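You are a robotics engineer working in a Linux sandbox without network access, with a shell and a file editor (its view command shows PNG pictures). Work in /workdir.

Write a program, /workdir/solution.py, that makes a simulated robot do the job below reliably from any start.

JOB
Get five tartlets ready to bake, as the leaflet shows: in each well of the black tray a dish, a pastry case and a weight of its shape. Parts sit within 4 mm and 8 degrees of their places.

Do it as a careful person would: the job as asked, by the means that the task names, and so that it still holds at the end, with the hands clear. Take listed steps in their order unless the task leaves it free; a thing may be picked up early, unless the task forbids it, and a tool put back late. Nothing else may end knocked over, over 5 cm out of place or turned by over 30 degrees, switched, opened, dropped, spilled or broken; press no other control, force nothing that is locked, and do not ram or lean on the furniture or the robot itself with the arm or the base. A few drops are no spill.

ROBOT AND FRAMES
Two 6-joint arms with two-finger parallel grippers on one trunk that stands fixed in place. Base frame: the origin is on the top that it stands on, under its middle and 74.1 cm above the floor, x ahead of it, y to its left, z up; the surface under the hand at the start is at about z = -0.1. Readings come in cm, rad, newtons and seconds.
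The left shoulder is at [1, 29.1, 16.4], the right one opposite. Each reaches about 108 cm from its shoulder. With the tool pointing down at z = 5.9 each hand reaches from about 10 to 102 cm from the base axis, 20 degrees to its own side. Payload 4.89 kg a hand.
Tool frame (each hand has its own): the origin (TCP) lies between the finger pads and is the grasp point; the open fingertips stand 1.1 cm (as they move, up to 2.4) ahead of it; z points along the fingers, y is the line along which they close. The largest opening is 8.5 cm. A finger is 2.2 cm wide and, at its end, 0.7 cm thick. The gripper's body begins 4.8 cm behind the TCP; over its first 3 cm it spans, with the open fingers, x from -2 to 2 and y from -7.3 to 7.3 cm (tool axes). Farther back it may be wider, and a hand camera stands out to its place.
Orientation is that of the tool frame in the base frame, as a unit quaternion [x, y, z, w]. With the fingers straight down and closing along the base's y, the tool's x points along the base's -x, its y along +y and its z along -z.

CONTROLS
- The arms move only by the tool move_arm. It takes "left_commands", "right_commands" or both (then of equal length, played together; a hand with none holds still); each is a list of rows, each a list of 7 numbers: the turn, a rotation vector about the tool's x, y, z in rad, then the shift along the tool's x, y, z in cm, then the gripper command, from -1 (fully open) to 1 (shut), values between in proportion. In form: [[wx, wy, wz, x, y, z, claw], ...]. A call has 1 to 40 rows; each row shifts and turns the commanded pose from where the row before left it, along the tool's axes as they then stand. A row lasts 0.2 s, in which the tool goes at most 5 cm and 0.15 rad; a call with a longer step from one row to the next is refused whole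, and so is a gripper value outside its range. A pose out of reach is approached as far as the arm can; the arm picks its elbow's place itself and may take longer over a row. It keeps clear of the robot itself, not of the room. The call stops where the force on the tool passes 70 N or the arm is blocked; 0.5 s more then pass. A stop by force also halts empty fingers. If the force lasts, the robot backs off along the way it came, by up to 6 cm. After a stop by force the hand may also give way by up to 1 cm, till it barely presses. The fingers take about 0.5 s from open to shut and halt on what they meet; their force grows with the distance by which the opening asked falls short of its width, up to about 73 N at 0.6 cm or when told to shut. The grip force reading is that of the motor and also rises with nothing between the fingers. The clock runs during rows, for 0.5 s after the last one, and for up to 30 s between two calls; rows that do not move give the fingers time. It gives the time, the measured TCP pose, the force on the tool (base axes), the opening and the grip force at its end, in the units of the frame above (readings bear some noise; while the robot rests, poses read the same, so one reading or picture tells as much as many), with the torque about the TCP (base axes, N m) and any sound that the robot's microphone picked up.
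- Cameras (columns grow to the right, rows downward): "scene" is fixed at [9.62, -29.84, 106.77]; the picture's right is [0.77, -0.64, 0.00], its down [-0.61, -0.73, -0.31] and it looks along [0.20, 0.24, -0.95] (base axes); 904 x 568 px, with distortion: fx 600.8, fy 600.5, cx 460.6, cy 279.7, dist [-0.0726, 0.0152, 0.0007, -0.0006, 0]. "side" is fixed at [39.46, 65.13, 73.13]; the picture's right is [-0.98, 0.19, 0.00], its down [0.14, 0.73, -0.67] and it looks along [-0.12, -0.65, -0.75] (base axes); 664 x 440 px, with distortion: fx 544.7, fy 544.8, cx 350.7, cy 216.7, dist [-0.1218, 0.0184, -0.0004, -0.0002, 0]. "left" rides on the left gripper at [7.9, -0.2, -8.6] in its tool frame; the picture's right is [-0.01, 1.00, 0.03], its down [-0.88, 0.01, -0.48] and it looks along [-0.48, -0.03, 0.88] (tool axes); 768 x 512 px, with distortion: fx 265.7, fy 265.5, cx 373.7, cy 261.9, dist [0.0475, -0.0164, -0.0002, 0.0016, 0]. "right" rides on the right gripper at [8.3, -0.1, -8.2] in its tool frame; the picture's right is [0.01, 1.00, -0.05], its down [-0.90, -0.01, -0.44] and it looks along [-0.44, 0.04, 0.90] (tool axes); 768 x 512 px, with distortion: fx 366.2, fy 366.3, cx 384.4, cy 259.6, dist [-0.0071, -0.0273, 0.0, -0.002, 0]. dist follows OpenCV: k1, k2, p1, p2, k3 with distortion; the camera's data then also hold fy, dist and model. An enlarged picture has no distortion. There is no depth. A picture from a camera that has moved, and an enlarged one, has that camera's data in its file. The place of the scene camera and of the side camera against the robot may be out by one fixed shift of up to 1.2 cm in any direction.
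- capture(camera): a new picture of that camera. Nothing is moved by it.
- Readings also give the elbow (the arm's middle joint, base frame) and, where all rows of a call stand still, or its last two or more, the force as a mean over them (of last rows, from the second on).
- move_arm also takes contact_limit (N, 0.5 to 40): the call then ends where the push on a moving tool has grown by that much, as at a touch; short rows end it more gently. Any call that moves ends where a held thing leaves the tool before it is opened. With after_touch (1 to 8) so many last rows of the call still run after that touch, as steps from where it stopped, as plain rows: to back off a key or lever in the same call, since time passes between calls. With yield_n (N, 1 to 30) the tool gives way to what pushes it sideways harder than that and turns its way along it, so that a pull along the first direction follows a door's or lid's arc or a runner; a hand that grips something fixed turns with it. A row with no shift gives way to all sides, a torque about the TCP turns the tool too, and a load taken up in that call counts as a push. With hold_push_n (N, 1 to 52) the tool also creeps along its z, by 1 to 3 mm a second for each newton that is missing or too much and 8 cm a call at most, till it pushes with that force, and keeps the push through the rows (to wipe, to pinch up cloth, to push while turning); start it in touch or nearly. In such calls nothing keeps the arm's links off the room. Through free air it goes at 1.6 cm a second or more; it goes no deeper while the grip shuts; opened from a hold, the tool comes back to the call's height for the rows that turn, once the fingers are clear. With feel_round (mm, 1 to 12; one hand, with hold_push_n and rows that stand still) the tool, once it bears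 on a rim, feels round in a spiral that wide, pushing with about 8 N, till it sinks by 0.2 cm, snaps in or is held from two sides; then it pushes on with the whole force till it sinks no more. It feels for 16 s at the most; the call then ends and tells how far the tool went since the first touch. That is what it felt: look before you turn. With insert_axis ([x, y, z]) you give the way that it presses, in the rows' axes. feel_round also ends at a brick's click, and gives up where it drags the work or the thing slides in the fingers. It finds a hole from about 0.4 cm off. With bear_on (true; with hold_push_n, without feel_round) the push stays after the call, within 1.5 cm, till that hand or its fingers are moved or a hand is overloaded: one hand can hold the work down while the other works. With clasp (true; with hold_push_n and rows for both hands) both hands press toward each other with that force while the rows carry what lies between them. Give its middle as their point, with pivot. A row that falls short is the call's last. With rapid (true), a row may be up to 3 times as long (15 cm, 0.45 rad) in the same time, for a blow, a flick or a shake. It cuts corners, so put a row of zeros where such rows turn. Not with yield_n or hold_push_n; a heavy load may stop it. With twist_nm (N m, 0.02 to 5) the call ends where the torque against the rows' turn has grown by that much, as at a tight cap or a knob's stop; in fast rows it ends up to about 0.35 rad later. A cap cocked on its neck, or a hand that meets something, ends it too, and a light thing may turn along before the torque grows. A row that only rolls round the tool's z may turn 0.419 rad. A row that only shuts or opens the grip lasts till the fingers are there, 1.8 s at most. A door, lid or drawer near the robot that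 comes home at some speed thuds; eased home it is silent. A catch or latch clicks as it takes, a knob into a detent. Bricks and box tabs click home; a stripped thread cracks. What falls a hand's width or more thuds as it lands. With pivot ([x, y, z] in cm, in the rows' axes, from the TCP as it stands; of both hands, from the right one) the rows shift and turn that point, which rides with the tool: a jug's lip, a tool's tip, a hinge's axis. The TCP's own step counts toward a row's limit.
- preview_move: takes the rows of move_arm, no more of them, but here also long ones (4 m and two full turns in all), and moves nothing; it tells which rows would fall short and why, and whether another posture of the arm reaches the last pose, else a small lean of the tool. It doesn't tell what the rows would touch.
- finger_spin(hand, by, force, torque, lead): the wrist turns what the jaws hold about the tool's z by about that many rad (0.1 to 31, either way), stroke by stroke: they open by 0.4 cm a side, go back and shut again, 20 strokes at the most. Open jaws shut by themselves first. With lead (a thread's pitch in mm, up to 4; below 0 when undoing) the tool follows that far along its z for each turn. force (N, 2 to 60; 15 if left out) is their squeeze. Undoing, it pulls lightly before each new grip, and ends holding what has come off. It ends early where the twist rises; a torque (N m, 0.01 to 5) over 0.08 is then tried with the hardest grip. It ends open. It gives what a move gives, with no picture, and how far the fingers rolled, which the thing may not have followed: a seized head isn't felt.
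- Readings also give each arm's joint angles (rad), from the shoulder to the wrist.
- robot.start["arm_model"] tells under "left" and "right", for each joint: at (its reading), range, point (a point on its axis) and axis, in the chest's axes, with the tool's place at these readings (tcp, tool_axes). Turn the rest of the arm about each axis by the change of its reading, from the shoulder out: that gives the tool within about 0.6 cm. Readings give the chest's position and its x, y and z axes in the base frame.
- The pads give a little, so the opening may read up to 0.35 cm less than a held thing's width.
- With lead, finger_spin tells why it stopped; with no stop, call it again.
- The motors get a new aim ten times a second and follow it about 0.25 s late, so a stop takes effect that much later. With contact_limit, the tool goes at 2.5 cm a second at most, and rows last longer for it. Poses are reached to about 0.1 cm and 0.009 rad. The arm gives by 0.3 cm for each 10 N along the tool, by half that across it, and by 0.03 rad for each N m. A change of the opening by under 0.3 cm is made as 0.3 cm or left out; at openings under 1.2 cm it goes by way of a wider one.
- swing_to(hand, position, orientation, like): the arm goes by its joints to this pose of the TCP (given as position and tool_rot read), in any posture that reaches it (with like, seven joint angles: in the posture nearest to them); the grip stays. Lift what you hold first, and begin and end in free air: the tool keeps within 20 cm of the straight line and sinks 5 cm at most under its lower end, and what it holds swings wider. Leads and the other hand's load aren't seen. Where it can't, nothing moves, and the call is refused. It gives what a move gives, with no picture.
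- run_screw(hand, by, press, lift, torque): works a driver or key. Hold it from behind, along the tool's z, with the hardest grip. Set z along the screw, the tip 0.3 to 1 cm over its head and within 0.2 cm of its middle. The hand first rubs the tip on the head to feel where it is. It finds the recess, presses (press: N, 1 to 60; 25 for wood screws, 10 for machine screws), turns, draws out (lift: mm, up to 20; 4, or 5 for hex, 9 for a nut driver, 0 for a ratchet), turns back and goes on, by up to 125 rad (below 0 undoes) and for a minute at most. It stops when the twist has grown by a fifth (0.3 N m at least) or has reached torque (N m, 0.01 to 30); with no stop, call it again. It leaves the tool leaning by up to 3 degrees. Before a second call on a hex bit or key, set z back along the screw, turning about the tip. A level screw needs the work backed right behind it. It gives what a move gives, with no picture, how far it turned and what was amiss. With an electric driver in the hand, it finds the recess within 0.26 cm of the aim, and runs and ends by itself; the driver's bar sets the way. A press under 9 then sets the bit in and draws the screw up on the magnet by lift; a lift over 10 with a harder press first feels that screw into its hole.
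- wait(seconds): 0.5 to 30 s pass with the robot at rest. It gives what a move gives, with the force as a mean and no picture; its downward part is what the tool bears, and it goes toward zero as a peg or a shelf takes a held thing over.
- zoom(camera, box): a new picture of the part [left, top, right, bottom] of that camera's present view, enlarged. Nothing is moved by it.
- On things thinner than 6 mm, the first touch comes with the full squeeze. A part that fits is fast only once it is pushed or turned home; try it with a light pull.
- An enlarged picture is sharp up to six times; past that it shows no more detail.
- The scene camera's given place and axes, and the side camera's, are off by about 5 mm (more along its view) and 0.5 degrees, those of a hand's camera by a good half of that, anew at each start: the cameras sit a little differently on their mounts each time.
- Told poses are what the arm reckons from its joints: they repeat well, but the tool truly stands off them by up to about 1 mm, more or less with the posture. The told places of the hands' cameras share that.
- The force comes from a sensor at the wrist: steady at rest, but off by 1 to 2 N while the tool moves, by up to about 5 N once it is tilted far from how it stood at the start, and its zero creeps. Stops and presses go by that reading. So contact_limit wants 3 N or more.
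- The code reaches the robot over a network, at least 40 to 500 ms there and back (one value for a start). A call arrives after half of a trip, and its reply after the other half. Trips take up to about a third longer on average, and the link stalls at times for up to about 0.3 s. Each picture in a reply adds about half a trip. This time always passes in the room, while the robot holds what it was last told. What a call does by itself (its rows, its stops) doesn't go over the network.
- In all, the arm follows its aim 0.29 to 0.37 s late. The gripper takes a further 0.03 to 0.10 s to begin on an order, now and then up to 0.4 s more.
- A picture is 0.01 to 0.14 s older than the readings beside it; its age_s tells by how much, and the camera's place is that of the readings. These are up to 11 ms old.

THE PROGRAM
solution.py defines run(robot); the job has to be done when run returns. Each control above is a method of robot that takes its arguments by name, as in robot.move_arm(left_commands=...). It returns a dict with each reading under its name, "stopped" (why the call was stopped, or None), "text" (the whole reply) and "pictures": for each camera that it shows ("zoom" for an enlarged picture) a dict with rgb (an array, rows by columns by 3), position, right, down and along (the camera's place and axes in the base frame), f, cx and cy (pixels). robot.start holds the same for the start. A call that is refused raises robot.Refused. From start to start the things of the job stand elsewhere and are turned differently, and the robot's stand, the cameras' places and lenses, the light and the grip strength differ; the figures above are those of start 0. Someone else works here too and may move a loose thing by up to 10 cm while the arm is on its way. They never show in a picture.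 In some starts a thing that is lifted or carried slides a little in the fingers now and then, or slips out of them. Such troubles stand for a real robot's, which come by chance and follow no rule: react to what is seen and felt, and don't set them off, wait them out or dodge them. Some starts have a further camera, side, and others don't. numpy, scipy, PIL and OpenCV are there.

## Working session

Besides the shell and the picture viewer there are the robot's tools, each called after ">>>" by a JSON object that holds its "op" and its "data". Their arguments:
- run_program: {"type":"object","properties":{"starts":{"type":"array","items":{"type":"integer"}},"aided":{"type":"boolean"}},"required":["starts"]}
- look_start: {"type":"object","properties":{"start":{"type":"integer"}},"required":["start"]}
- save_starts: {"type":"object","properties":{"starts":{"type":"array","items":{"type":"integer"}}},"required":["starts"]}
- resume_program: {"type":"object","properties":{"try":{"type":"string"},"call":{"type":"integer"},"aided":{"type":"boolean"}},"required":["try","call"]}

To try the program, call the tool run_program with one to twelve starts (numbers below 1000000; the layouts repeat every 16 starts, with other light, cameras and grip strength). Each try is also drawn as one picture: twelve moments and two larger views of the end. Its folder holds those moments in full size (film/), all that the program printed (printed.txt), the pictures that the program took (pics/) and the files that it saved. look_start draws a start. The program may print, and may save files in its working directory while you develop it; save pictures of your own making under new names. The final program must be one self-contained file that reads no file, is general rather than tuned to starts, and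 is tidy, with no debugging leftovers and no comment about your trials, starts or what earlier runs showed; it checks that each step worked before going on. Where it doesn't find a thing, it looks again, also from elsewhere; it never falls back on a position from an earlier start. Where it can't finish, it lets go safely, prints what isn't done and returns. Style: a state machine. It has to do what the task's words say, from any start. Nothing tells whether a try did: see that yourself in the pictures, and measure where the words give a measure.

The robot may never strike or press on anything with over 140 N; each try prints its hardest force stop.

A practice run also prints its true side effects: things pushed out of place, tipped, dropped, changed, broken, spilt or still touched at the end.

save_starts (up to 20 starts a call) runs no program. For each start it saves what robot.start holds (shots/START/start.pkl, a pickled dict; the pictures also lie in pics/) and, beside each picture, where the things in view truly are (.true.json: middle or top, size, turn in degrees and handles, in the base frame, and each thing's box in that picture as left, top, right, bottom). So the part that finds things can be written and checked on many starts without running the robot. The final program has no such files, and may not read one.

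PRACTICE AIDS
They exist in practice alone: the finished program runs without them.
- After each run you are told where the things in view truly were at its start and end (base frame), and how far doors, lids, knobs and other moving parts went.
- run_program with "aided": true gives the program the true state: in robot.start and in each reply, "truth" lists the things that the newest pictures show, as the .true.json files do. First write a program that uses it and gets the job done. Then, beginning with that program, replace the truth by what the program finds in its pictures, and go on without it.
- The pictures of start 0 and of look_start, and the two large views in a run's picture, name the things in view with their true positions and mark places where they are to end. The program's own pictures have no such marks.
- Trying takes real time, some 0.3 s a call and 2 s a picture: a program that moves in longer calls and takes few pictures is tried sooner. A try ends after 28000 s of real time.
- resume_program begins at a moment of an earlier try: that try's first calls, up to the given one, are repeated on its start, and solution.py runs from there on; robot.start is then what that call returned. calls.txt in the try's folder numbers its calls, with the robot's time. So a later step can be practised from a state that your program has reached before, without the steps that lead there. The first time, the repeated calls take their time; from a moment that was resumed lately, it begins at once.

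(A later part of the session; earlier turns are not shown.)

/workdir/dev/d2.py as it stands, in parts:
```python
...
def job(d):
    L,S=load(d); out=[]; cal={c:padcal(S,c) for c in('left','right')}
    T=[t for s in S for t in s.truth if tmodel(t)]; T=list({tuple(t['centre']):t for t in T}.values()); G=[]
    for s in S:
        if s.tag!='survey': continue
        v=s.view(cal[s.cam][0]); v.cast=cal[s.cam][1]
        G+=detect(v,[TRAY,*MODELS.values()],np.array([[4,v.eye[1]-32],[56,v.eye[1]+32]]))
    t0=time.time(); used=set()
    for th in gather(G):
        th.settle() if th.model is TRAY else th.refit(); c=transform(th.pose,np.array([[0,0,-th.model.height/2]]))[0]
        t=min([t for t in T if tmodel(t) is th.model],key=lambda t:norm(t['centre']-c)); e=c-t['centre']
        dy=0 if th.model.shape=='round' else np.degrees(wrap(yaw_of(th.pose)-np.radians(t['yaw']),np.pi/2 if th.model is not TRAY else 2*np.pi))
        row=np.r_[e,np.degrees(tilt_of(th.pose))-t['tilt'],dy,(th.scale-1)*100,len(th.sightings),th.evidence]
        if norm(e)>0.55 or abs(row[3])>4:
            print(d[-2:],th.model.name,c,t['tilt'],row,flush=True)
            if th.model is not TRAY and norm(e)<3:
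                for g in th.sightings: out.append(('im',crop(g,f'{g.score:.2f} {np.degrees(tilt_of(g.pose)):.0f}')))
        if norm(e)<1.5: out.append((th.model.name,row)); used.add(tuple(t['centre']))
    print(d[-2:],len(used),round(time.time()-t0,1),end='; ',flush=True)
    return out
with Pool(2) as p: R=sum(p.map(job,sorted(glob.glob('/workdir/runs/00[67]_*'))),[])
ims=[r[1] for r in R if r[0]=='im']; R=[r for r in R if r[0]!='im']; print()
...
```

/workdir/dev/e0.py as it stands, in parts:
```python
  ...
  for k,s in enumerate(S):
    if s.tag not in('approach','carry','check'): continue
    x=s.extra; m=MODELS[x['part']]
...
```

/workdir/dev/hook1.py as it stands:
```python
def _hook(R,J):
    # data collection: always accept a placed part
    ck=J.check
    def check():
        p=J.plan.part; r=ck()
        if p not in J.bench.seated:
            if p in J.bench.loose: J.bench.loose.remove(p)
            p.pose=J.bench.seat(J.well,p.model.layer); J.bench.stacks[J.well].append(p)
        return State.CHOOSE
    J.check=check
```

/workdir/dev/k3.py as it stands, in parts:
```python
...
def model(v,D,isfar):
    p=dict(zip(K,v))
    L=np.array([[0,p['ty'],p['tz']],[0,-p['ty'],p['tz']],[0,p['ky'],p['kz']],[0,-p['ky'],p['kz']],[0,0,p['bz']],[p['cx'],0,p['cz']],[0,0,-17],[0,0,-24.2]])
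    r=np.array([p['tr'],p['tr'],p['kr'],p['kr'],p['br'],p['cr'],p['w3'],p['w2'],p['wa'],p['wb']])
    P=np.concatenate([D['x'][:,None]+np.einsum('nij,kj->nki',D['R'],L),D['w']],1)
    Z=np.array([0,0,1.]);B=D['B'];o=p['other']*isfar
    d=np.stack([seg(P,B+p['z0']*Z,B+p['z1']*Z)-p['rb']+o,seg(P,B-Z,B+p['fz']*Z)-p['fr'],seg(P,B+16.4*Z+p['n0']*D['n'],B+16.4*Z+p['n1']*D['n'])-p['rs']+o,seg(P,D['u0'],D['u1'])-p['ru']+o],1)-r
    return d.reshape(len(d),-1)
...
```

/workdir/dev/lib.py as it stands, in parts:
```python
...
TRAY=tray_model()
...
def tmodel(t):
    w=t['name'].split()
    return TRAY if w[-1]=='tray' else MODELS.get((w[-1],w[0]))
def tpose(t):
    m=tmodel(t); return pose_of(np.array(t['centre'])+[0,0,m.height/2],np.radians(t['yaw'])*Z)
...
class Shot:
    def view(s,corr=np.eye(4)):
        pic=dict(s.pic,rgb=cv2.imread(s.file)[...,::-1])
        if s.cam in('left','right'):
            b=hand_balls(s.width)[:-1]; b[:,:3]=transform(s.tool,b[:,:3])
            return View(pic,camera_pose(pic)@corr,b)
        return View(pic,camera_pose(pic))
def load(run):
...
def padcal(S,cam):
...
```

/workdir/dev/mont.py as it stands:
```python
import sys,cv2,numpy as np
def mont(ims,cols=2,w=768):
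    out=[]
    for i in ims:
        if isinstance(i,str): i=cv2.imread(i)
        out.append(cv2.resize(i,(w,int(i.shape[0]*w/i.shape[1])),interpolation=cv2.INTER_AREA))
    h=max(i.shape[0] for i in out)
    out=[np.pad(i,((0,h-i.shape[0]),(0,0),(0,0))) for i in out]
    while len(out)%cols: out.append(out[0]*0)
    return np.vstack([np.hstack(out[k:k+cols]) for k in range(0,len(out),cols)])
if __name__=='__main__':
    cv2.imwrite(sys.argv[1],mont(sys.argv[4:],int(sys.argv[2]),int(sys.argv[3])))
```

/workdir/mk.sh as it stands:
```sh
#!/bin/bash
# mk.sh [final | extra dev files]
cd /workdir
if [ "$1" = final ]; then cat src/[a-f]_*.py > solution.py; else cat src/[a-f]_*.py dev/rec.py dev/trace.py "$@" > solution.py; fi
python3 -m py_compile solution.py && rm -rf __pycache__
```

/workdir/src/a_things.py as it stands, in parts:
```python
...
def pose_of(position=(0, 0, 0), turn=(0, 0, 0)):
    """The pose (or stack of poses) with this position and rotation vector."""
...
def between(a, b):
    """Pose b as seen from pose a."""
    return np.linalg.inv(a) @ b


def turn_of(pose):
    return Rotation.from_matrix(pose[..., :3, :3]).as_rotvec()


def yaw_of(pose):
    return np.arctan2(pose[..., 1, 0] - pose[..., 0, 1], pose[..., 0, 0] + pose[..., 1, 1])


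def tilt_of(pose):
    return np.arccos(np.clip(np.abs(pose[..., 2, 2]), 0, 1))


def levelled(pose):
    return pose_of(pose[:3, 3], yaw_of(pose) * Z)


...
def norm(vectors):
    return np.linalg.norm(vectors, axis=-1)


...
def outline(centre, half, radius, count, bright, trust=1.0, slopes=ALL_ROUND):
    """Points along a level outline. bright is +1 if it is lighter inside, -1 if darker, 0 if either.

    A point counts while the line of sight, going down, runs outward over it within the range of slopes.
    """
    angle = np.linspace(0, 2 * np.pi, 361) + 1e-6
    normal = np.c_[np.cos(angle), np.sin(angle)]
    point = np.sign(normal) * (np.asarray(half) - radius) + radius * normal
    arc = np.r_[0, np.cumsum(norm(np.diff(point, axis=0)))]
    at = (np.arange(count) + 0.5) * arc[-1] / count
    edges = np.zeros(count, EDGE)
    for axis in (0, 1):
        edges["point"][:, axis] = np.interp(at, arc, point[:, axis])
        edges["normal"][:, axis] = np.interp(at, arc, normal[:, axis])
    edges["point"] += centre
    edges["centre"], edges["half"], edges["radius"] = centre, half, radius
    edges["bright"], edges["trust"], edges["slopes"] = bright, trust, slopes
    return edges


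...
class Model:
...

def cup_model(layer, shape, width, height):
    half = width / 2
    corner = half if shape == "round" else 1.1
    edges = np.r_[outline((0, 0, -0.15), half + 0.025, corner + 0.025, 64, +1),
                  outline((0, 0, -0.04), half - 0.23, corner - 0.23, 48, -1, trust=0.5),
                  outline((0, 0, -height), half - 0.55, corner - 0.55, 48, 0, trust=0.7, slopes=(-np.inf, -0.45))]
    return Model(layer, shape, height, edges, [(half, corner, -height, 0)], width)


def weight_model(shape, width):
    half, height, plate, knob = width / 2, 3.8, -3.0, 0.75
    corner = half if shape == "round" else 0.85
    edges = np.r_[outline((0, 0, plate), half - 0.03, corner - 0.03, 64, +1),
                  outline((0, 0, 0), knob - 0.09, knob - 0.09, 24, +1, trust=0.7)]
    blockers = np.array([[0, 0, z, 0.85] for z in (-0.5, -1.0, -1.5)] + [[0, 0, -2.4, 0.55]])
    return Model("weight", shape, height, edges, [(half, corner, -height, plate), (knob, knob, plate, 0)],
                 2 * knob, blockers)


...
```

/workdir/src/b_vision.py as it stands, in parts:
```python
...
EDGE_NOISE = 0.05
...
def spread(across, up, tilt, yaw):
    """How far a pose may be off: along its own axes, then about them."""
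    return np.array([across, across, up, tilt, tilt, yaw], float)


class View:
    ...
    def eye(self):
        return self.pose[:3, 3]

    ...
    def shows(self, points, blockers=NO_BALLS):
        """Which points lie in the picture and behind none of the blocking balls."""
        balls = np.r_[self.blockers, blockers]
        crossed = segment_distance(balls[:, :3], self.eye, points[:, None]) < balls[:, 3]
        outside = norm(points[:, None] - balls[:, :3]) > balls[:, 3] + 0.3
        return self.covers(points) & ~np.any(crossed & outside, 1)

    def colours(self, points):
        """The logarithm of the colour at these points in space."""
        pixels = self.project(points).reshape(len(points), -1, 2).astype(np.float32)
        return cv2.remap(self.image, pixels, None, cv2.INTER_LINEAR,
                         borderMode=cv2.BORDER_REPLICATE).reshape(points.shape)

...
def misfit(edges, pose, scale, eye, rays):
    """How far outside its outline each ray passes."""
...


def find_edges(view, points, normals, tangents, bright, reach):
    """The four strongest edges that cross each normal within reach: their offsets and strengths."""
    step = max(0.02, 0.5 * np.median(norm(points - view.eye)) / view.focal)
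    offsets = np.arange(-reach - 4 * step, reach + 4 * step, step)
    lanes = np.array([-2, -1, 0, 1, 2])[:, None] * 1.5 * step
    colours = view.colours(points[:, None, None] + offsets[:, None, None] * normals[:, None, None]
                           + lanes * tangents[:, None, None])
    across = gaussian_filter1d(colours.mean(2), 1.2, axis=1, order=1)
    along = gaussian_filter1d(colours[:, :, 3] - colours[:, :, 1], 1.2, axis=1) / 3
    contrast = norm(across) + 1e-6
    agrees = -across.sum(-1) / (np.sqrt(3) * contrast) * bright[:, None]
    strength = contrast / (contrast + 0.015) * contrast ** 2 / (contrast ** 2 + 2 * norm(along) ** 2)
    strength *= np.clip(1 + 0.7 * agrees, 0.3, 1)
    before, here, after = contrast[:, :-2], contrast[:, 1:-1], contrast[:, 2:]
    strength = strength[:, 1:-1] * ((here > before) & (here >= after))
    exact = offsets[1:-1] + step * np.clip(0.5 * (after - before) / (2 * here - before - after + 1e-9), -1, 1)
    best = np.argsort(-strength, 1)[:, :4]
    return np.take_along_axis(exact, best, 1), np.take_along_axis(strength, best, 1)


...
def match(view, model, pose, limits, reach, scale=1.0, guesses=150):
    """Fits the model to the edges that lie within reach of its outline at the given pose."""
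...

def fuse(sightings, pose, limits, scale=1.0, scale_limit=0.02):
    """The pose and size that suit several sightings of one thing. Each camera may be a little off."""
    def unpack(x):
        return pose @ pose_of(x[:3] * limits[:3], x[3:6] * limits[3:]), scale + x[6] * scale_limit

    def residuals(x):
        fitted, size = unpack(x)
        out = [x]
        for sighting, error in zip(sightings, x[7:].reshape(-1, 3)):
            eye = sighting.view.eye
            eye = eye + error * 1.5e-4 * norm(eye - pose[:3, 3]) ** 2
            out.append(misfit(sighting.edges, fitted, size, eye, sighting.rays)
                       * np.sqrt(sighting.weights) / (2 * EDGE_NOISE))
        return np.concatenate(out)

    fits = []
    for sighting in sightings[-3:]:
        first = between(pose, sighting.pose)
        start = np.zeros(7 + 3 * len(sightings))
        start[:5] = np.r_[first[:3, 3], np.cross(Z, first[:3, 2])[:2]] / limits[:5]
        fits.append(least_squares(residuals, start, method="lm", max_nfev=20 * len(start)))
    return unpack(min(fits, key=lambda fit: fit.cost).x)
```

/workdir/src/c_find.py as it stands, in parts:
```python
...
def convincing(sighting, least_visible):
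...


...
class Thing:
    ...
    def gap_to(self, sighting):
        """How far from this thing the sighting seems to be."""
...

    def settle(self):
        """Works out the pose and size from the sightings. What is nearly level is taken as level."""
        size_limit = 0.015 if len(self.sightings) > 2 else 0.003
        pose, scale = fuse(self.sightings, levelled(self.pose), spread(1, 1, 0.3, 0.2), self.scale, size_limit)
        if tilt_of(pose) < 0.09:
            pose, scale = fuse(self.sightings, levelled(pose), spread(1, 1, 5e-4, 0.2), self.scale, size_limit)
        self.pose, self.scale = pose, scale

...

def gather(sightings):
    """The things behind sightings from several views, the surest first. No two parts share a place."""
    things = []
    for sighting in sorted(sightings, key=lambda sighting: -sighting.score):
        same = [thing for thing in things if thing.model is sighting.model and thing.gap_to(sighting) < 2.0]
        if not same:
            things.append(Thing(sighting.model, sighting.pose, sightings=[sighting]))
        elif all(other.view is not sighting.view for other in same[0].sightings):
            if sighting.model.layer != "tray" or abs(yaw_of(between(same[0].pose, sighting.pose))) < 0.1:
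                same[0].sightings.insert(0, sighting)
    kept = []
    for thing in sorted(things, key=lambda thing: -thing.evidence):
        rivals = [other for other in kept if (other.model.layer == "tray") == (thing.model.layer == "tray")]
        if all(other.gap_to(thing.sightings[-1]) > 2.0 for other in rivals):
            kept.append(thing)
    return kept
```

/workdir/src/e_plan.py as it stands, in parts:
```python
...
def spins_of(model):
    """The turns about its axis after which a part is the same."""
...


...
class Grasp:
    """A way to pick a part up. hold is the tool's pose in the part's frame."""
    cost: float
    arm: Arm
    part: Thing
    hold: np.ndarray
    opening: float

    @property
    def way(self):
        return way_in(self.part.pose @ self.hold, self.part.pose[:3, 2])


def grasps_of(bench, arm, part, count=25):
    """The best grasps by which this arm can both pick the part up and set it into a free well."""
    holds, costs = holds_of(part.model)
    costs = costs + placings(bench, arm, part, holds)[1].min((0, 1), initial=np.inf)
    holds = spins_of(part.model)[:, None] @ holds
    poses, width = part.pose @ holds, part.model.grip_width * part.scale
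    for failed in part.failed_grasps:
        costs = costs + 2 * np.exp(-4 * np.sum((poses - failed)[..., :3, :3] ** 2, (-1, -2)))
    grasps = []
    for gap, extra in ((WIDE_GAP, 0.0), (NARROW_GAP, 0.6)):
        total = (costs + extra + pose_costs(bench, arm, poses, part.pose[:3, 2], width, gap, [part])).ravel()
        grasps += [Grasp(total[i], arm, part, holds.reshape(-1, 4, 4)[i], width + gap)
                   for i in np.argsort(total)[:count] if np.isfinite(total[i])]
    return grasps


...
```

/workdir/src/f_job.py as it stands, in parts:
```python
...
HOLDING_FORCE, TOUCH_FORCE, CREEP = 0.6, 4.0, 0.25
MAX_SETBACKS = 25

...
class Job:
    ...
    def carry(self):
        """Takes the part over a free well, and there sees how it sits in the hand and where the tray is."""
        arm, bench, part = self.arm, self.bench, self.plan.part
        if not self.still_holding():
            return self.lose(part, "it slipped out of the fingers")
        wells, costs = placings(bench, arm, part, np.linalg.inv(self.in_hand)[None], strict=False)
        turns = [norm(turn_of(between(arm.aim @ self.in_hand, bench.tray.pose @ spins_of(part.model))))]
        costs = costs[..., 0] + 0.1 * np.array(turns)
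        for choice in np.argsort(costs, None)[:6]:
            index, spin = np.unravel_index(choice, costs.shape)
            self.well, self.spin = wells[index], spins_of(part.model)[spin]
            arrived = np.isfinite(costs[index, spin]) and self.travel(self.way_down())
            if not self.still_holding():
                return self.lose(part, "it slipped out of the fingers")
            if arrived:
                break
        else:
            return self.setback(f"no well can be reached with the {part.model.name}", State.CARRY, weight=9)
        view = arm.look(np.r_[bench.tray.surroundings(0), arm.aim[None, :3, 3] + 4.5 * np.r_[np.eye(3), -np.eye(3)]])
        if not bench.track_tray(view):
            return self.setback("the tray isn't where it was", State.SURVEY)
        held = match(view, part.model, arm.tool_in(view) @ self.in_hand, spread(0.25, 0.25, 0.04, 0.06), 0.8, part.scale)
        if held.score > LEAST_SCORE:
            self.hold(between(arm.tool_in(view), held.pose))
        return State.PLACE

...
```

View /workdir/dev/a.png

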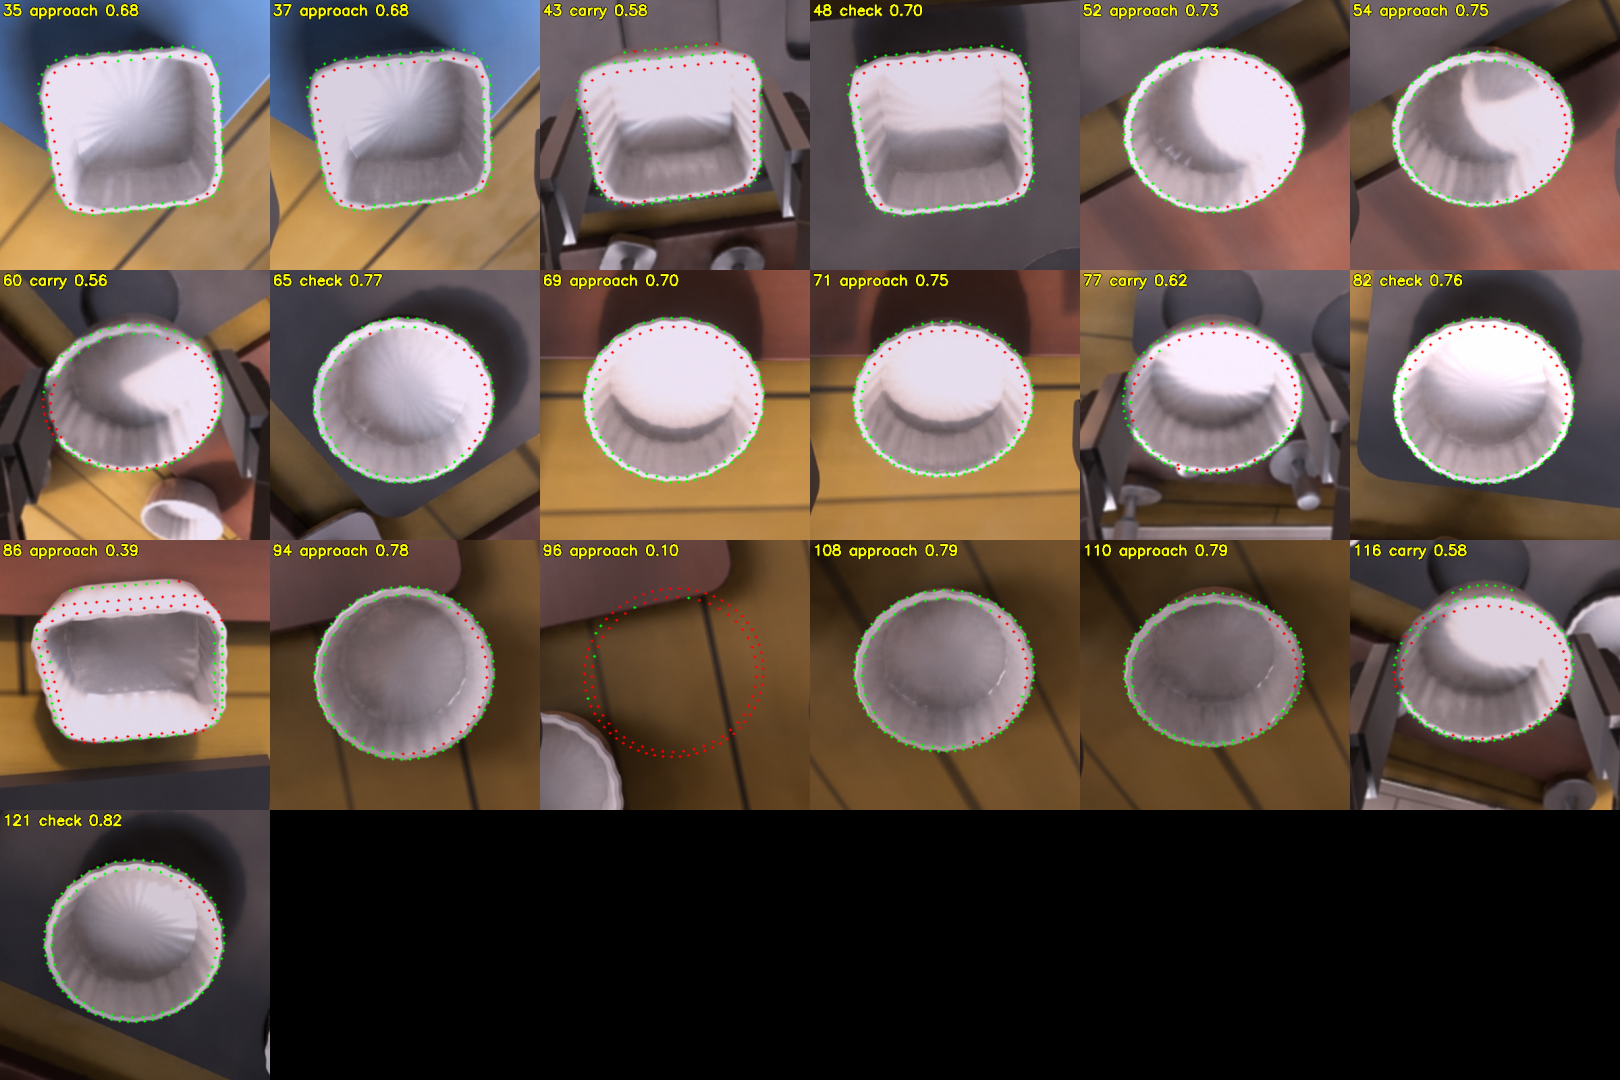

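```bash
cd /workdir && python3 - <<'E'
p='src/a_things.py'; s=open(p).read()
a=s.index('def cup_model'); b=s.index('def weight_model')
s=s[:a]+'''def cup_model(layer, shape, width, height):
    """A tapered cup: its rim from outside, the near rim from inside, and its foot where that shows."""
    half, taper = width / 2, 0.6
    corner = half if shape == "round" else 1.1
    edges = np.r_[outline((0, 0, -0.12), half - 0.04, corner - 0.04, 64, +1),
                  outline((0, 0, -0.04), half - 0.23, corner - 0.13, 64, -1, 0.8, (-np.inf, 0.1)),
                  outline((0, 0, -height), half - taper, corner - taper, 56, 0, 0.8, (-np.inf, -0.38))]
    return Model(layer, shape, height, edges, [(half, corner, -height, 0)], width)


'''+s[b:]
s=s.replace("    angle = np.linspace(0, 2 * np.pi, 361) + 1e-6\n","    radius = min(radius, np.min(half))\n    angle = np.linspace(0, 2 * np.pi, 361) + 1e-6\n")
open(p,'w').write(s)
p='src/b_vision.py'; s=open(p).read()
s=s.replace('''    colours = view.colours(points[:, None, None] + offsets[:, None, None] * normals[:, None, None]
                           + lanes * tangents[:, None, None])
    across = gaussian_filter1d(colours.mean(2), 1.2, axis=1, order=1)
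    along = gaussian_filter1d(colours[:, :, 3] - colours[:, :, 1], 1.2, axis=1) / 3
    contrast = norm(across) + 1e-6
''','''    colours = np.exp(view.colours(points[:, None, None] + offsets[:, None, None] * normals[:, None, None]
                                  + lanes * tangents[:, None, None]))
    across = gaussian_filter1d(colours.mean(2), 1.2, axis=1, order=1)
    along = gaussian_filter1d(colours[:, :, 3] - colours[:, :, 1], 1.2, axis=1) / 3
    contrast, faint = norm(across) + 1e-4, 0.015 * colours.mean((2, 3))
''').replace("contrast / (contrast + 0.015) *","contrast / (contrast + faint) *")
s=s[:s.index('def fuse')]+'''def fuse(sightings, pose, limits):
    """The pose and size that suit several sightings of one thing. Each camera may be a little off."""
    def unpack(x):
        return pose @ pose_of(x[:3] * limits[:3], x[3:6] * limits[3:]), 1 + x[6] * SIZE_SPREAD

    def residuals(x):
        fitted, scale = unpack(x)
        misfits = misfit(edges, fitted, scale, eyes + x[7:].reshape(-1, 3)[owner] * doubts, rays)
        return np.r_[x, np.arcsinh(misfits / EDGE_NOISE) * weights]

    owner = np.repeat(range(len(sightings)), [len(sighting.edges) for sighting in sightings])
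    edges = np.concatenate([sighting.edges for sighting in sightings])
    rays = np.concatenate([sighting.rays for sighting in sightings])
    weights = np.concatenate([np.sqrt(sighting.weights) / 2 for sighting in sightings])
    eyes = np.array([sighting.view.eye for sighting in sightings])[owner]
    doubts = 1.2e-4 * norm(eyes - pose[:3, 3])[:, None] ** 2
    start = np.zeros(7 + 3 * len(sightings))
    return unpack(least_squares(residuals, start, method="lm", ftol=1e-4, max_nfev=20 * len(start)).x)
'''
s=s.replace('def fuse(sightings, pose, limits):','def fuse(sightings, pose, limits, scale, scale_limit):').replace("1 + x[6] * SIZE_SPREAD","scale + x[6] * scale_limit").replace("fitted, scale = unpack(x)\n        misfits = misfit(edges, fitted, scale,","misfits = misfit(edges, *unpack(x),")
open(p,'w').write(s)
p='src/c_find.py'; s=open(p).read()
a=s.index('    def settle'); b=s.index('def gather')
s=s[:a]+'''    def fused(self, sightings, pose):
        """The pose and size by these sightings. What is nearly level is taken as level."""
        size = (1.0, 0.015) if len(sightings) > 2 else (self.scale, 0.002)
        pose, scale = fuse(sightings, pose, spread(1, 1, 0.2, 0.2), *size)
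        if tilt_of(pose) < 0.08:
            return fuse(sightings, levelled(pose), spread(1, 1, 5e-4, 0.2), *size)
        return pose, scale

    def settle(self):
        self.pose, self.scale = self.fused(self.sightings, self.pose)

    def refit(self):
        """Fits a part anew, from level and from a tilt to each side, and keeps what suits all views best."""
        def fit(pose):
            scale, sightings = self.scale, []
            for limits, reach in ((spread(0.5, 0.5, 0.04, 0.1), 0.8), (spread(0.1, 0.15, 0.015, 0.02), 0.3)):
                sightings = [match(view, self.model, pose, limits, reach, scale, int(60 * reach)) for view in views]
                sightings = [sighting for sighting in sightings if sighting.score > 0.25]
                if sightings:
                    pose, scale = self.fused(sightings, pose)
            return sightings, pose, scale

        views = [sighting.view for sighting in self.sightings]
        upright = pose_of(-self.model.edges["centre"][0], yaw_of(self.pose) * Z)
        tilts = [0 * Z] + [0.35 * (np.cos(angle) * X + np.sin(angle) * Y) for angle in np.arange(8) * np.pi / 4]
        fits = [fit(self.pose)] + [fit(pose_of(self.middle, tilt) @ upright) for tilt in tilts]
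        self.sightings, self.pose, self.scale = max(fits, key=lambda found: sum(each.score for each in found[0]))

    def track(self, view):
        """Looks for the thing near its known pose, and refines that. Tells whether it is there."""
        is_tray = self.model.layer == "tray"
        limits = spread(0.4, 0.1, 0.002, 0.03) if is_tray else spread(0.4, 0.4, 0.12, 0.12)
        sighting = match(view, self.model, self.pose, limits, 0.9, self.scale)
        if not convincing(sighting, 0.2 if is_tray else 0.4):
            return False
        if self.gap_to(sighting) > 0.4 or norm(turn_of(between(self.pose, sighting.pose))) > limits[5]:
            self.pose, self.sightings = sighting.pose, []
        self.sightings = self.sightings[-4:] + [sighting]
        if is_tray or (len(self.sightings) > 2 and sighting.score > 0.6):
            self.settle()
        else:
            self.refit()
        return True


'''+s[b:]
open(p,'w').write(s)
E
cd dev; export OMP_NUM_THREADS=1 OPENBLAS_NUM_THREADS=1
cat > m0.py <<'E'
from lib import *
D={}
for d in sorted(glob.glob('/workdir/runs/'+sys.argv[1])):
    L,S=load(d); cal={c:padcal(S,c) for c in('left','right')}
    for s in S:
        if s.tag not in('survey','low','approach','check','carry'): continue
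        v=s.view(cal[s.cam][0]); v.cast=cal[s.cam][1]
        for t in s.truth:
            m=tmodel(t)
            if m is None or t['tilt']>1 or t['centre'][2]>5: continue
            if m is not TRAY and sum(norm(np.subtract(u['centre'][:2],t['centre'][:2]))<2 for u in s.truth)>1: continue
            g=match(v,m,tpose(t),spread(0.15,0.02,0.002,0.02),0.4)
            if g.visible<(0.3 if m is TRAY else 0.9): continue
            e=misfit(g.edges,tpose(t),1,v.eye,g.rays); n=g.edges['normal']@g.pose[:3,:3].T
            slope=np.sum(n*g.rays,1)/-g.rays[:,2]
            for ed,ee,sl,w in zip(g.edges,e,slope,g.weights):
                corner=m.shape!='round' and ed['radius']<ed['half'][0]-0.01 and abs(ed['normal'][0]*ed['normal'][1])>0.4
                D.setdefault((m.name,round(ed['half'][0],2),bool(corner),bool(v.eye[2]>25)),[]).append((ee,sl,w/ed['trust']))
for k in sorted({k[:2] for k in D}):
    row=''
    for c in(0,1):
      for far in (0,1):
        a=np.array(D.get((*k,c,far),[]))
        if len(a)<30: row+=' '*30; continue
        w=a[:,2]; b,c0=np.polyfit(a[:,1],a[:,0],1,w=w)
        row+=f" | {'corner ' if c else ''}{'far' if far else 'near'} {np.average(a[:,0],weights=w**2):+.2f} b{b:+.2f} s{w.mean():.1f}".ljust(30)
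    print(f'{k[0]:14}{k[1]:5}',row)
E
python3 m0.py '00[78]_*'; sed -i 's/00\[67\]_/00[678]_/; s/if s.tag!=.survey.: continue/if s.tag!="survey" or s.i>33: continue/; s/for s in S for t in s.truth/for s in S if s.i<34 for t in s.truth/' d2.py; python3 d2.py
```

```text
black tray     2.57  | near -0.00 b-0.06 s0.5      | far -0.03 b-0.12 s0.4                                                                  
black tray     2.76  | near -0.02 b-0.01 s0.5      | far -0.02 b-0.10 s0.6                                                                  
black tray     13.0  | near +0.01 b+0.01 s0.6      | far -0.01 b-0.04 s0.7       | corner near +0.04 b-0.02 s0.5 | corner far +0.01 b-0.07 s0.6
round case      2.1  | near +0.04 b-0.17 s0.7      | far -0.01 b+0.20 s0.6                                                                  
round case     2.47  | near +0.01 b-0.10 s0.7      | far +0.01 b-0.01 s0.8                                                                  
round case     2.66  | near +0.03 b-0.01 s0.6      | far +0.03 b-0.05 s0.6                                                                  
round dish     2.35  | near -0.01 b+0.02 s0.4      | far +0.03 b-0.01 s0.5                                                                  
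round dish     2.72  | near -0.04 b+0.04 s0.4      | far -0.02 b+0.02 s0.5                                                                  
round dish     2.91  | near +0.02 b+0.02 s0.8      | far +0.03 b-0.02 s0.7                                                                  
round weight   0.66                                | far +0.01 b+0.08 s0.6                                                                  
round weight   1.92                                | far -0.02 b+0.13 s0.8                                                                  
square case     1.9                                | far -0.06 b+0.26 s0.6                                     | corner far -0.02 b+0.37 s0.1
square case    2.27                                | far -0.02 b+0.05 s0.7                                     | corner far -0.01 b+0.04 s0.7
square case    2.46  | near -0.12 b+0.07 s0.3      | far +0.03 b+0.01 s0.6                                     | corner far +0.05 b-0.02 s0.5
square dish    2.15                                | far +0.05 b-0.32 s0.4                                                                  
square dish    2.52  | near -0.05 b-0.08 s0.3      | far -0.01 b-0.07 s0.5                                     | corner far -0.05 b-0.08 s0.2
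square dish    2.71  | near +0.01 b-0.02 s0.8      | far +0.01 b-0.06 s0.8       | corner near +0.00 b-0.04 s0.8 | corner far +0.01 b-0.05 s0.8
square weight  0.66                                | far +0.01 b+0.07 s0.6                                                                  
square weight  1.72  | near -0.08 b+0.02 s0.6      | far -0.02 b+0.11 s0.7                                     | corner far -0.01 b+0.13 s0.7
34 round case [ 19.38 -45.05   1.53] 0 [0.28 0.15 0.63 0.   0.   0.02 2.   0.82]
34 round dish [ 38.21 -48.79   2.29] 0 [0.01 0.11 0.59 0.   0.   0.02 2.   0.59]
34 black tray [ 26.88 -13.2    0.72] 0 [  0.38  -3.4    0.42   0.   179.63   0.05   2.     0.2 ]
34 round weight [32.22 67.71  1.12] 0 [-5.88 65.21 -1.48  0.    0.    0.    1.    0.18]
34 black tray [ 27.5  -18.77   0.23] 0 [ 1.   -8.97 -0.07  0.   -0.41 -0.    1.    0.08]
34 16 11.5; 12 16 13.7; 35 square weight [40.62  9.59  1.84] 0 [ 0.22  0.19 -0.76  0.   -0.47 -0.04  2.    0.97]
35 round weight [ 43.4  -10.97   1.92] 0 [ 0.2  -0.07 -0.68  0.    0.    0.    1.    0.5 ]
35 16 11.5; 33 round case [ 22.73 -46.86   1.38] 0 [0.23 0.04 0.58 0.   0.   0.01 2.   0.9 ]
33 round case [ 39.58 -39.88   2.37] 0 [-0.02 -0.08  0.57  0.    0.    0.02  2.    0.81]
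33 square case [ 43.63 -47.87   2.36] 0 [-0.07  0.03  0.56  0.   -0.63  0.01  2.    0.69]
33 round weight [26.38 68.34  0.44] 0 [-12.52  62.94  -2.06   0.     0.    -0.     1.     0.31]
33 round weight [16.88 71.15  1.83] 0 [-22.02  65.75  -0.67  20.49   0.     0.     1.     0.11]
33 16 12.0; 36 round case [34.61 43.32  1.85] 0 [ 0.11 -0.28  0.55  0.    0.    0.03  2.    0.82]
36 16 10.5; 39 round case [19.57 42.93  1.76] 0 [ 0.27 -0.17  0.56  0.    0.    0.02  2.    0.89]
39 square case [ 31.84 -15.     0.38] 16 [ 10.14  -1.3   -0.42   9.1  -40.78  -0.     1.     0.07]
39 round weight [44.82 72.03  2.43] 0 [ 3.62 60.73  0.53 21.84  0.    0.    1.    0.13]
39 16 11.2; 37 round weight [ 40.4  -11.21   1.81] 0 [-0.1  -0.11 -0.59  0.    0.   -0.65  3.    1.32]
37 round weight [41.56  8.37  1.74] 0 [-0.04  0.07 -0.66  0.    0.   -0.03  3.    1.2 ]
37 16 11.5; 42 square case [ 18.43 -38.11   2.64] 0 [ 0.33 -0.11  0.44  0.    0.11  0.02  2.    0.8 ]
42 square weight [16.14 29.02  2.06] 0 [-18.96  22.42  -0.84   0.    29.3    0.     2.    -0.02]
42 16 12.3; 43 16 11.0; 46 square weight [47.91 -6.64  1.95] 0 [ 0.31 -0.04 -0.75  0.    0.3  -0.03  2.    0.72]
46 16 11.6; 45 round dish [22.01 50.77  1.11] 0 [ 0.21 -0.23  0.51  0.    0.    0.02  2.    0.71]
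45 round weight [45.21 -9.84  1.97] 0 [ 0.31 -0.04 -0.53  0.    0.    0.    1.    0.45]
45 16 11.3; 12 16 10.2; 
black tray     [ 0.02 -0.02 -0.01  0.   -0.12  0.09  3.5   0.99] [0.07 0.06 0.15 0.   0.28 0.28] 0.49
round case     [ 0.07 -0.01  0.22 -0.07  0.    0.91  3.31  1.33] [0.11 0.1  0.2  0.29 0.   0.43] 0.37
round dish     [ 0.06 -0.03  0.18 -0.28  0.    0.56  3.03  1.13] [0.09 0.09 0.19 0.7  0.   0.47] 0.59
round weight   [ 0.05 -0.03 -0.19 -0.09  0.   -0.75  3.25  1.43] [0.09 0.07 0.2  0.36 0.   0.69] 0.44
square case    [ 0.06 -0.03  0.25 -0.04 -0.18  0.56  3.04  1.03] [0.09 0.08 0.17 0.15 0.45 0.41] 0.63
square dish    [ 0.02 -0.01  0.06  0.07 -0.04  0.26  3.    0.92] [0.09 0.07 0.11 0.28 0.45 0.26] 0.41
square weight  [ 0.07 -0.02 -0.21 -0.2  -0.35 -0.84  3.67  1.62] [0.09 0.07 0.22 0.68 0.65 0.67] 0.72
```

```bash
cd /workdir && python3 - <<'E'
p='src/a_things.py'; s=open(p).read()
s=s.replace("(0, 0, -0.12), half - 0.04, corner - 0.04","(0, 0, -0.14), half - 0.02, corner - 0.02").replace("3.8, -3.0, 0.75","3.8, -2.92, 0.75").replace("half - 0.03, corner - 0.03","half - 0.05, corner - 0.05").replace("half - 0.23, corner - 0.13","half - 0.24, corner - 0.1")
open(p,'w').write(s)
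p='src/e_plan.py'; s=open(p).read()
s=s.replace('''hold is the tool's pose in the part's frame."""''','''hold is the tool's pose in the part's frame, once that is turned by spin."""''')
s=s.replace("    hold: np.ndarray\n","    spin: np.ndarray\n    hold: np.ndarray\n").replace("self.part.pose @ self.hold,","self.part.pose @ self.spin @ self.hold,")
s=s.replace("""    holds = spins_of(part.model)[:, None] @ holds
    poses, width = part.pose @ holds, part.model.grip_width * part.scale
""","""    spins = spins_of(part.model)
    poses, width = part.pose @ spins[:, None] @ holds, part.model.grip_width * part.scale
""").replace("holds.reshape(-1, 4, 4)[i],","spins[i // len(holds)], holds[i % len(holds)],")
open(p,'w').write(s)
p='src/f_job.py'; s=open(p).read()
s=s.replace("spread(0.25, 0.25, 0.04, 0.06), 0.8","PLAY_IN_HAND, 0.9").replace("MAX_SETBACKS = 25","PLAY_IN_HAND = np.array([0.15, 0.06, 0.25, 0.02, 0.08, 0.06])    # as for spread(); the fingers close along y\nMAX_SETBACKS = 25")
open(p,'w').write(s)
E
./mk.sh dev/hook1.py
```

```text
(no output)
```

>>> {"op": "run_program", "data": {"starts": [12,36], "aided": true}}

```text
start 12: the program ran to its end; ended at 724 s after 480 calls; force stops 0; side effects: none; picture: runs/009_start12/film.png
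truly, at the start (base frame, cm): tartlet tray middle [27.5, 8.1, -0.1], turned -96.0 degrees; round tartlet dish middle [40.7, 31.0, 1.0], turned 20.0 degrees; round pastry case middle [37.2, -13.8, 1.2], turned 170.0 degrees; round pastry weight middle [45.8, 20.2, 2.2], turned 79.0 degrees; round tartlet dish middle [26.1, 52.3, 0.8], turned 164.0 degrees; round pastry case middle [13.0, -29.7, 0.5], turned -1.0 degrees; round pastry weight middle [41.2, 5.1, 2.2], turned -165.0 degrees; round tartlet dish middle [27.9, 23.3, 1.4], turned -46.0 degrees; round pastry case middle [25.8, -10.5, 1.5], turned -32.0 degrees; round pastry weight middle [45.0, -5.9, 1.7], turned 83.0 degrees; square tartlet dish middle [31.4, -33.0, 1.3], turned 128.0 degrees; square pastry case middle [38.0, 47.8, 1.5], turned 108.0 degrees; square pastry weight middle [38.5, 20.0, 1.7], turned -112.0 degrees; square tartlet dish middle [21.0, 37.2, 1.0], turned -176.0 degrees; square pastry case middle [15.4, -8.7, 0.5], turned 67.0 degrees; square pastry weight middle [38.4, -2.0, 2.2], turned 149.0 degrees
truly, at the end (base frame, cm): tartlet tray middle [27.5, 8.1, -0.1], turned -96.0 degrees; round tartlet dish middle [30.6, -1.2, 0.7], turned 27.0 degrees; round pastry case middle [32.7, 16.3, 1.3], turned -166.0 degrees; round pastry weight middle [32.6, 16.4, 2.3], turned 72.0 degrees; round tartlet dish middle [31.5, 7.6, 0.7], turned 97.0 degrees; round pastry case middle [30.7, -1.1, 1.3], turned 8.0 degrees; round pastry weight middle [31.6, 7.8, 2.3], turned -172.0 degrees; round tartlet dish middle [32.6, 16.4, 0.7], turned -52.0 degrees; round pastry case middle [31.6, 7.7, 1.3], turned -21.0 degrees; round pastry weight middle [30.6, -1.0, 2.3], turned 75.0 degrees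; square tartlet dish middle [23.8, 12.9, 0.7], turned 173.0 degrees; square pastry case middle [23.8, 12.9, 1.3], turned 84.0 degrees; square pastry weight middle [23.9, 12.8, 2.3], turned 174.0 degrees; square tartlet dish middle [22.9, 4.2, 0.7], turned 174.0 degrees; square pastry case middle [22.8, 4.3, 1.3], turned 84.0 degrees; square pastry weight middle [22.7, 4.2, 2.3], turned 173.0 degrees
Setback: the square dish has to be found again: it isn't where it was.
Setback: the square case doesn't sit right.
Setback: the square case doesn't sit right.
Setback: the round case has to be found again: it slipped out of the fingers.
Setback: the round case doesn't sit right.
Setback: the round case doesn't sit right.
Setback: the tray isn't where it was.
Setback: the tray isn't where it was.
Setback: the tray isn't where it was.
Setback: the tray isn't where it was.
Setback: the tray isn't where it was.
Setback: the tray isn't where it was.
Setback: the tray isn't where it was.
Setback: the tray isn't where it was.
Setback: the tray isn't where it was.
Setback: the square weight doesn't sit right.
All five tartlets are ready to bake.

start 36: the program ran to its end; ended at 482 s after 436 calls; force stops 0; side effects: none; picture: runs/009_start36/film.png
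truly, at the start (base frame, cm): tartlet tray middle [25.2, 3.2, -0.3], turned -94.0 degrees; round tartlet dish middle [28.4, -17.3, 1.1], turned 15.0 degrees; round pastry case middle [33.8, 24.7, 1.3], turned 152.0 degrees; round pastry weight middle [40.7, 16.3, 2.0], turned -137.0 degrees; round tartlet dish middle [23.8, 48.8, 0.7], turned 48.0 degrees; round pastry case middle [34.5, 43.6, 1.3], turned 42.0 degrees; round pastry weight middle [38.7, 1.8, 2.0], turned 42.0 degrees; round tartlet dish middle [15.9, 27.3, 0.1], turned 125.0 degrees; round pastry case middle [18.6, -9.4, 1.4], turned -137.0 degrees; round pastry weight middle [39.6, -10.4, 2.0], turned -125.0 degrees; square tartlet dish middle [34.6, -35.1, 1.1], turned -159.0 degrees; square pastry case middle [20.7, -32.1, 1.3], turned 133.0 degrees; square pastry weight middle [40.2, 7.6, 2.0], turned 56.0 degrees; square tartlet dish middle [16.5, 38.3, 0.1], turned -83.0 degrees; square pastry case middle [10.7, -26.1, 0.3], turned 7.0 degrees; square pastry weight middle [37.6, -2.8, 2.0], turned -88.0 degrees
truly, at the end (base frame, cm): tartlet tray middle [25.2, 3.2, -0.3], turned -94.0 degrees; round tartlet dish middle [28.8, -5.8, 0.5], turned 11.0 degrees; round pastry case middle [33.8, 24.7, 1.3], turned 152.0 degrees; round pastry weight middle [40.7, 16.3, 2.0], turned -137.0 degrees; round tartlet dish middle [30.0, 11.5, 0.5], turned 15.0 degrees; round pastry case middle [34.5, 43.6, 1.3], turned 42.0 degrees; round pastry weight middle [38.7, 1.8, 2.0], turned 42.0 degrees; round tartlet dish middle [29.3, 2.9, 0.5], turned 121.0 degrees; round pastry case middle [18.6, -9.4, 1.4], turned -137.0 degrees; round pastry weight middle [39.6, -10.4, 2.0], turned -125.0 degrees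; square tartlet dish middle [21.3, 7.8, 0.5], turned 176.0 degrees; square pastry case middle [20.7, -32.1, 1.3], turned 133.0 degrees; square pastry weight middle [40.2, 7.6, 2.0], turned 56.0 degrees; square tartlet dish middle [16.5, 38.3, 0.1], turned -83.0 degrees; square pastry case middle [10.7, -26.1, 0.3], turned 7.0 degrees; square pastry weight middle [37.6, -2.8, 2.0], turned -88.0 degrees
Setback: the round dish has to be found again: it isn't where it was.
Setback: the round dish doesn't sit right.
Setback: the square dish wasn't picked up: the way to it is blocked.
Setback: no dish can be reached.
Setback: the square dish wasn't picked up: the way to it is blocked.
Setback: the square dish wasn't picked up: the way to it is blocked.
Setback: the square dish wasn't picked up: the way to it is blocked.
Setback: the square dish wasn't picked up: the way to it is blocked.
Setback: the square dish wasn't picked up: the way to it is blocked.
Setback: the square dish wasn't picked up: the way to it is blocked.
Setback: the square dish wasn't picked up: the way to it is blocked.
Setback: the square dish wasn't picked up: the way to it is blocked.
Setback: the square dish wasn't picked up: the way to it is blocked.
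Setback: the square dish wasn't picked up: the way to it is blocked.
Setback: the square dish wasn't picked up: the way to it is blocked.
Setback: the square dish wasn't picked up: the way to it is blocked.
Setback: the square dish wasn't picked up: the way to it is blocked.
Setback: no dish can be reached.
Not done: a round well lacks its case, weight; a round well lacks its case, weight; a round well lacks its case, weight; a square well lacks its case, weight; a square well lacks its dish, case, weight.
```

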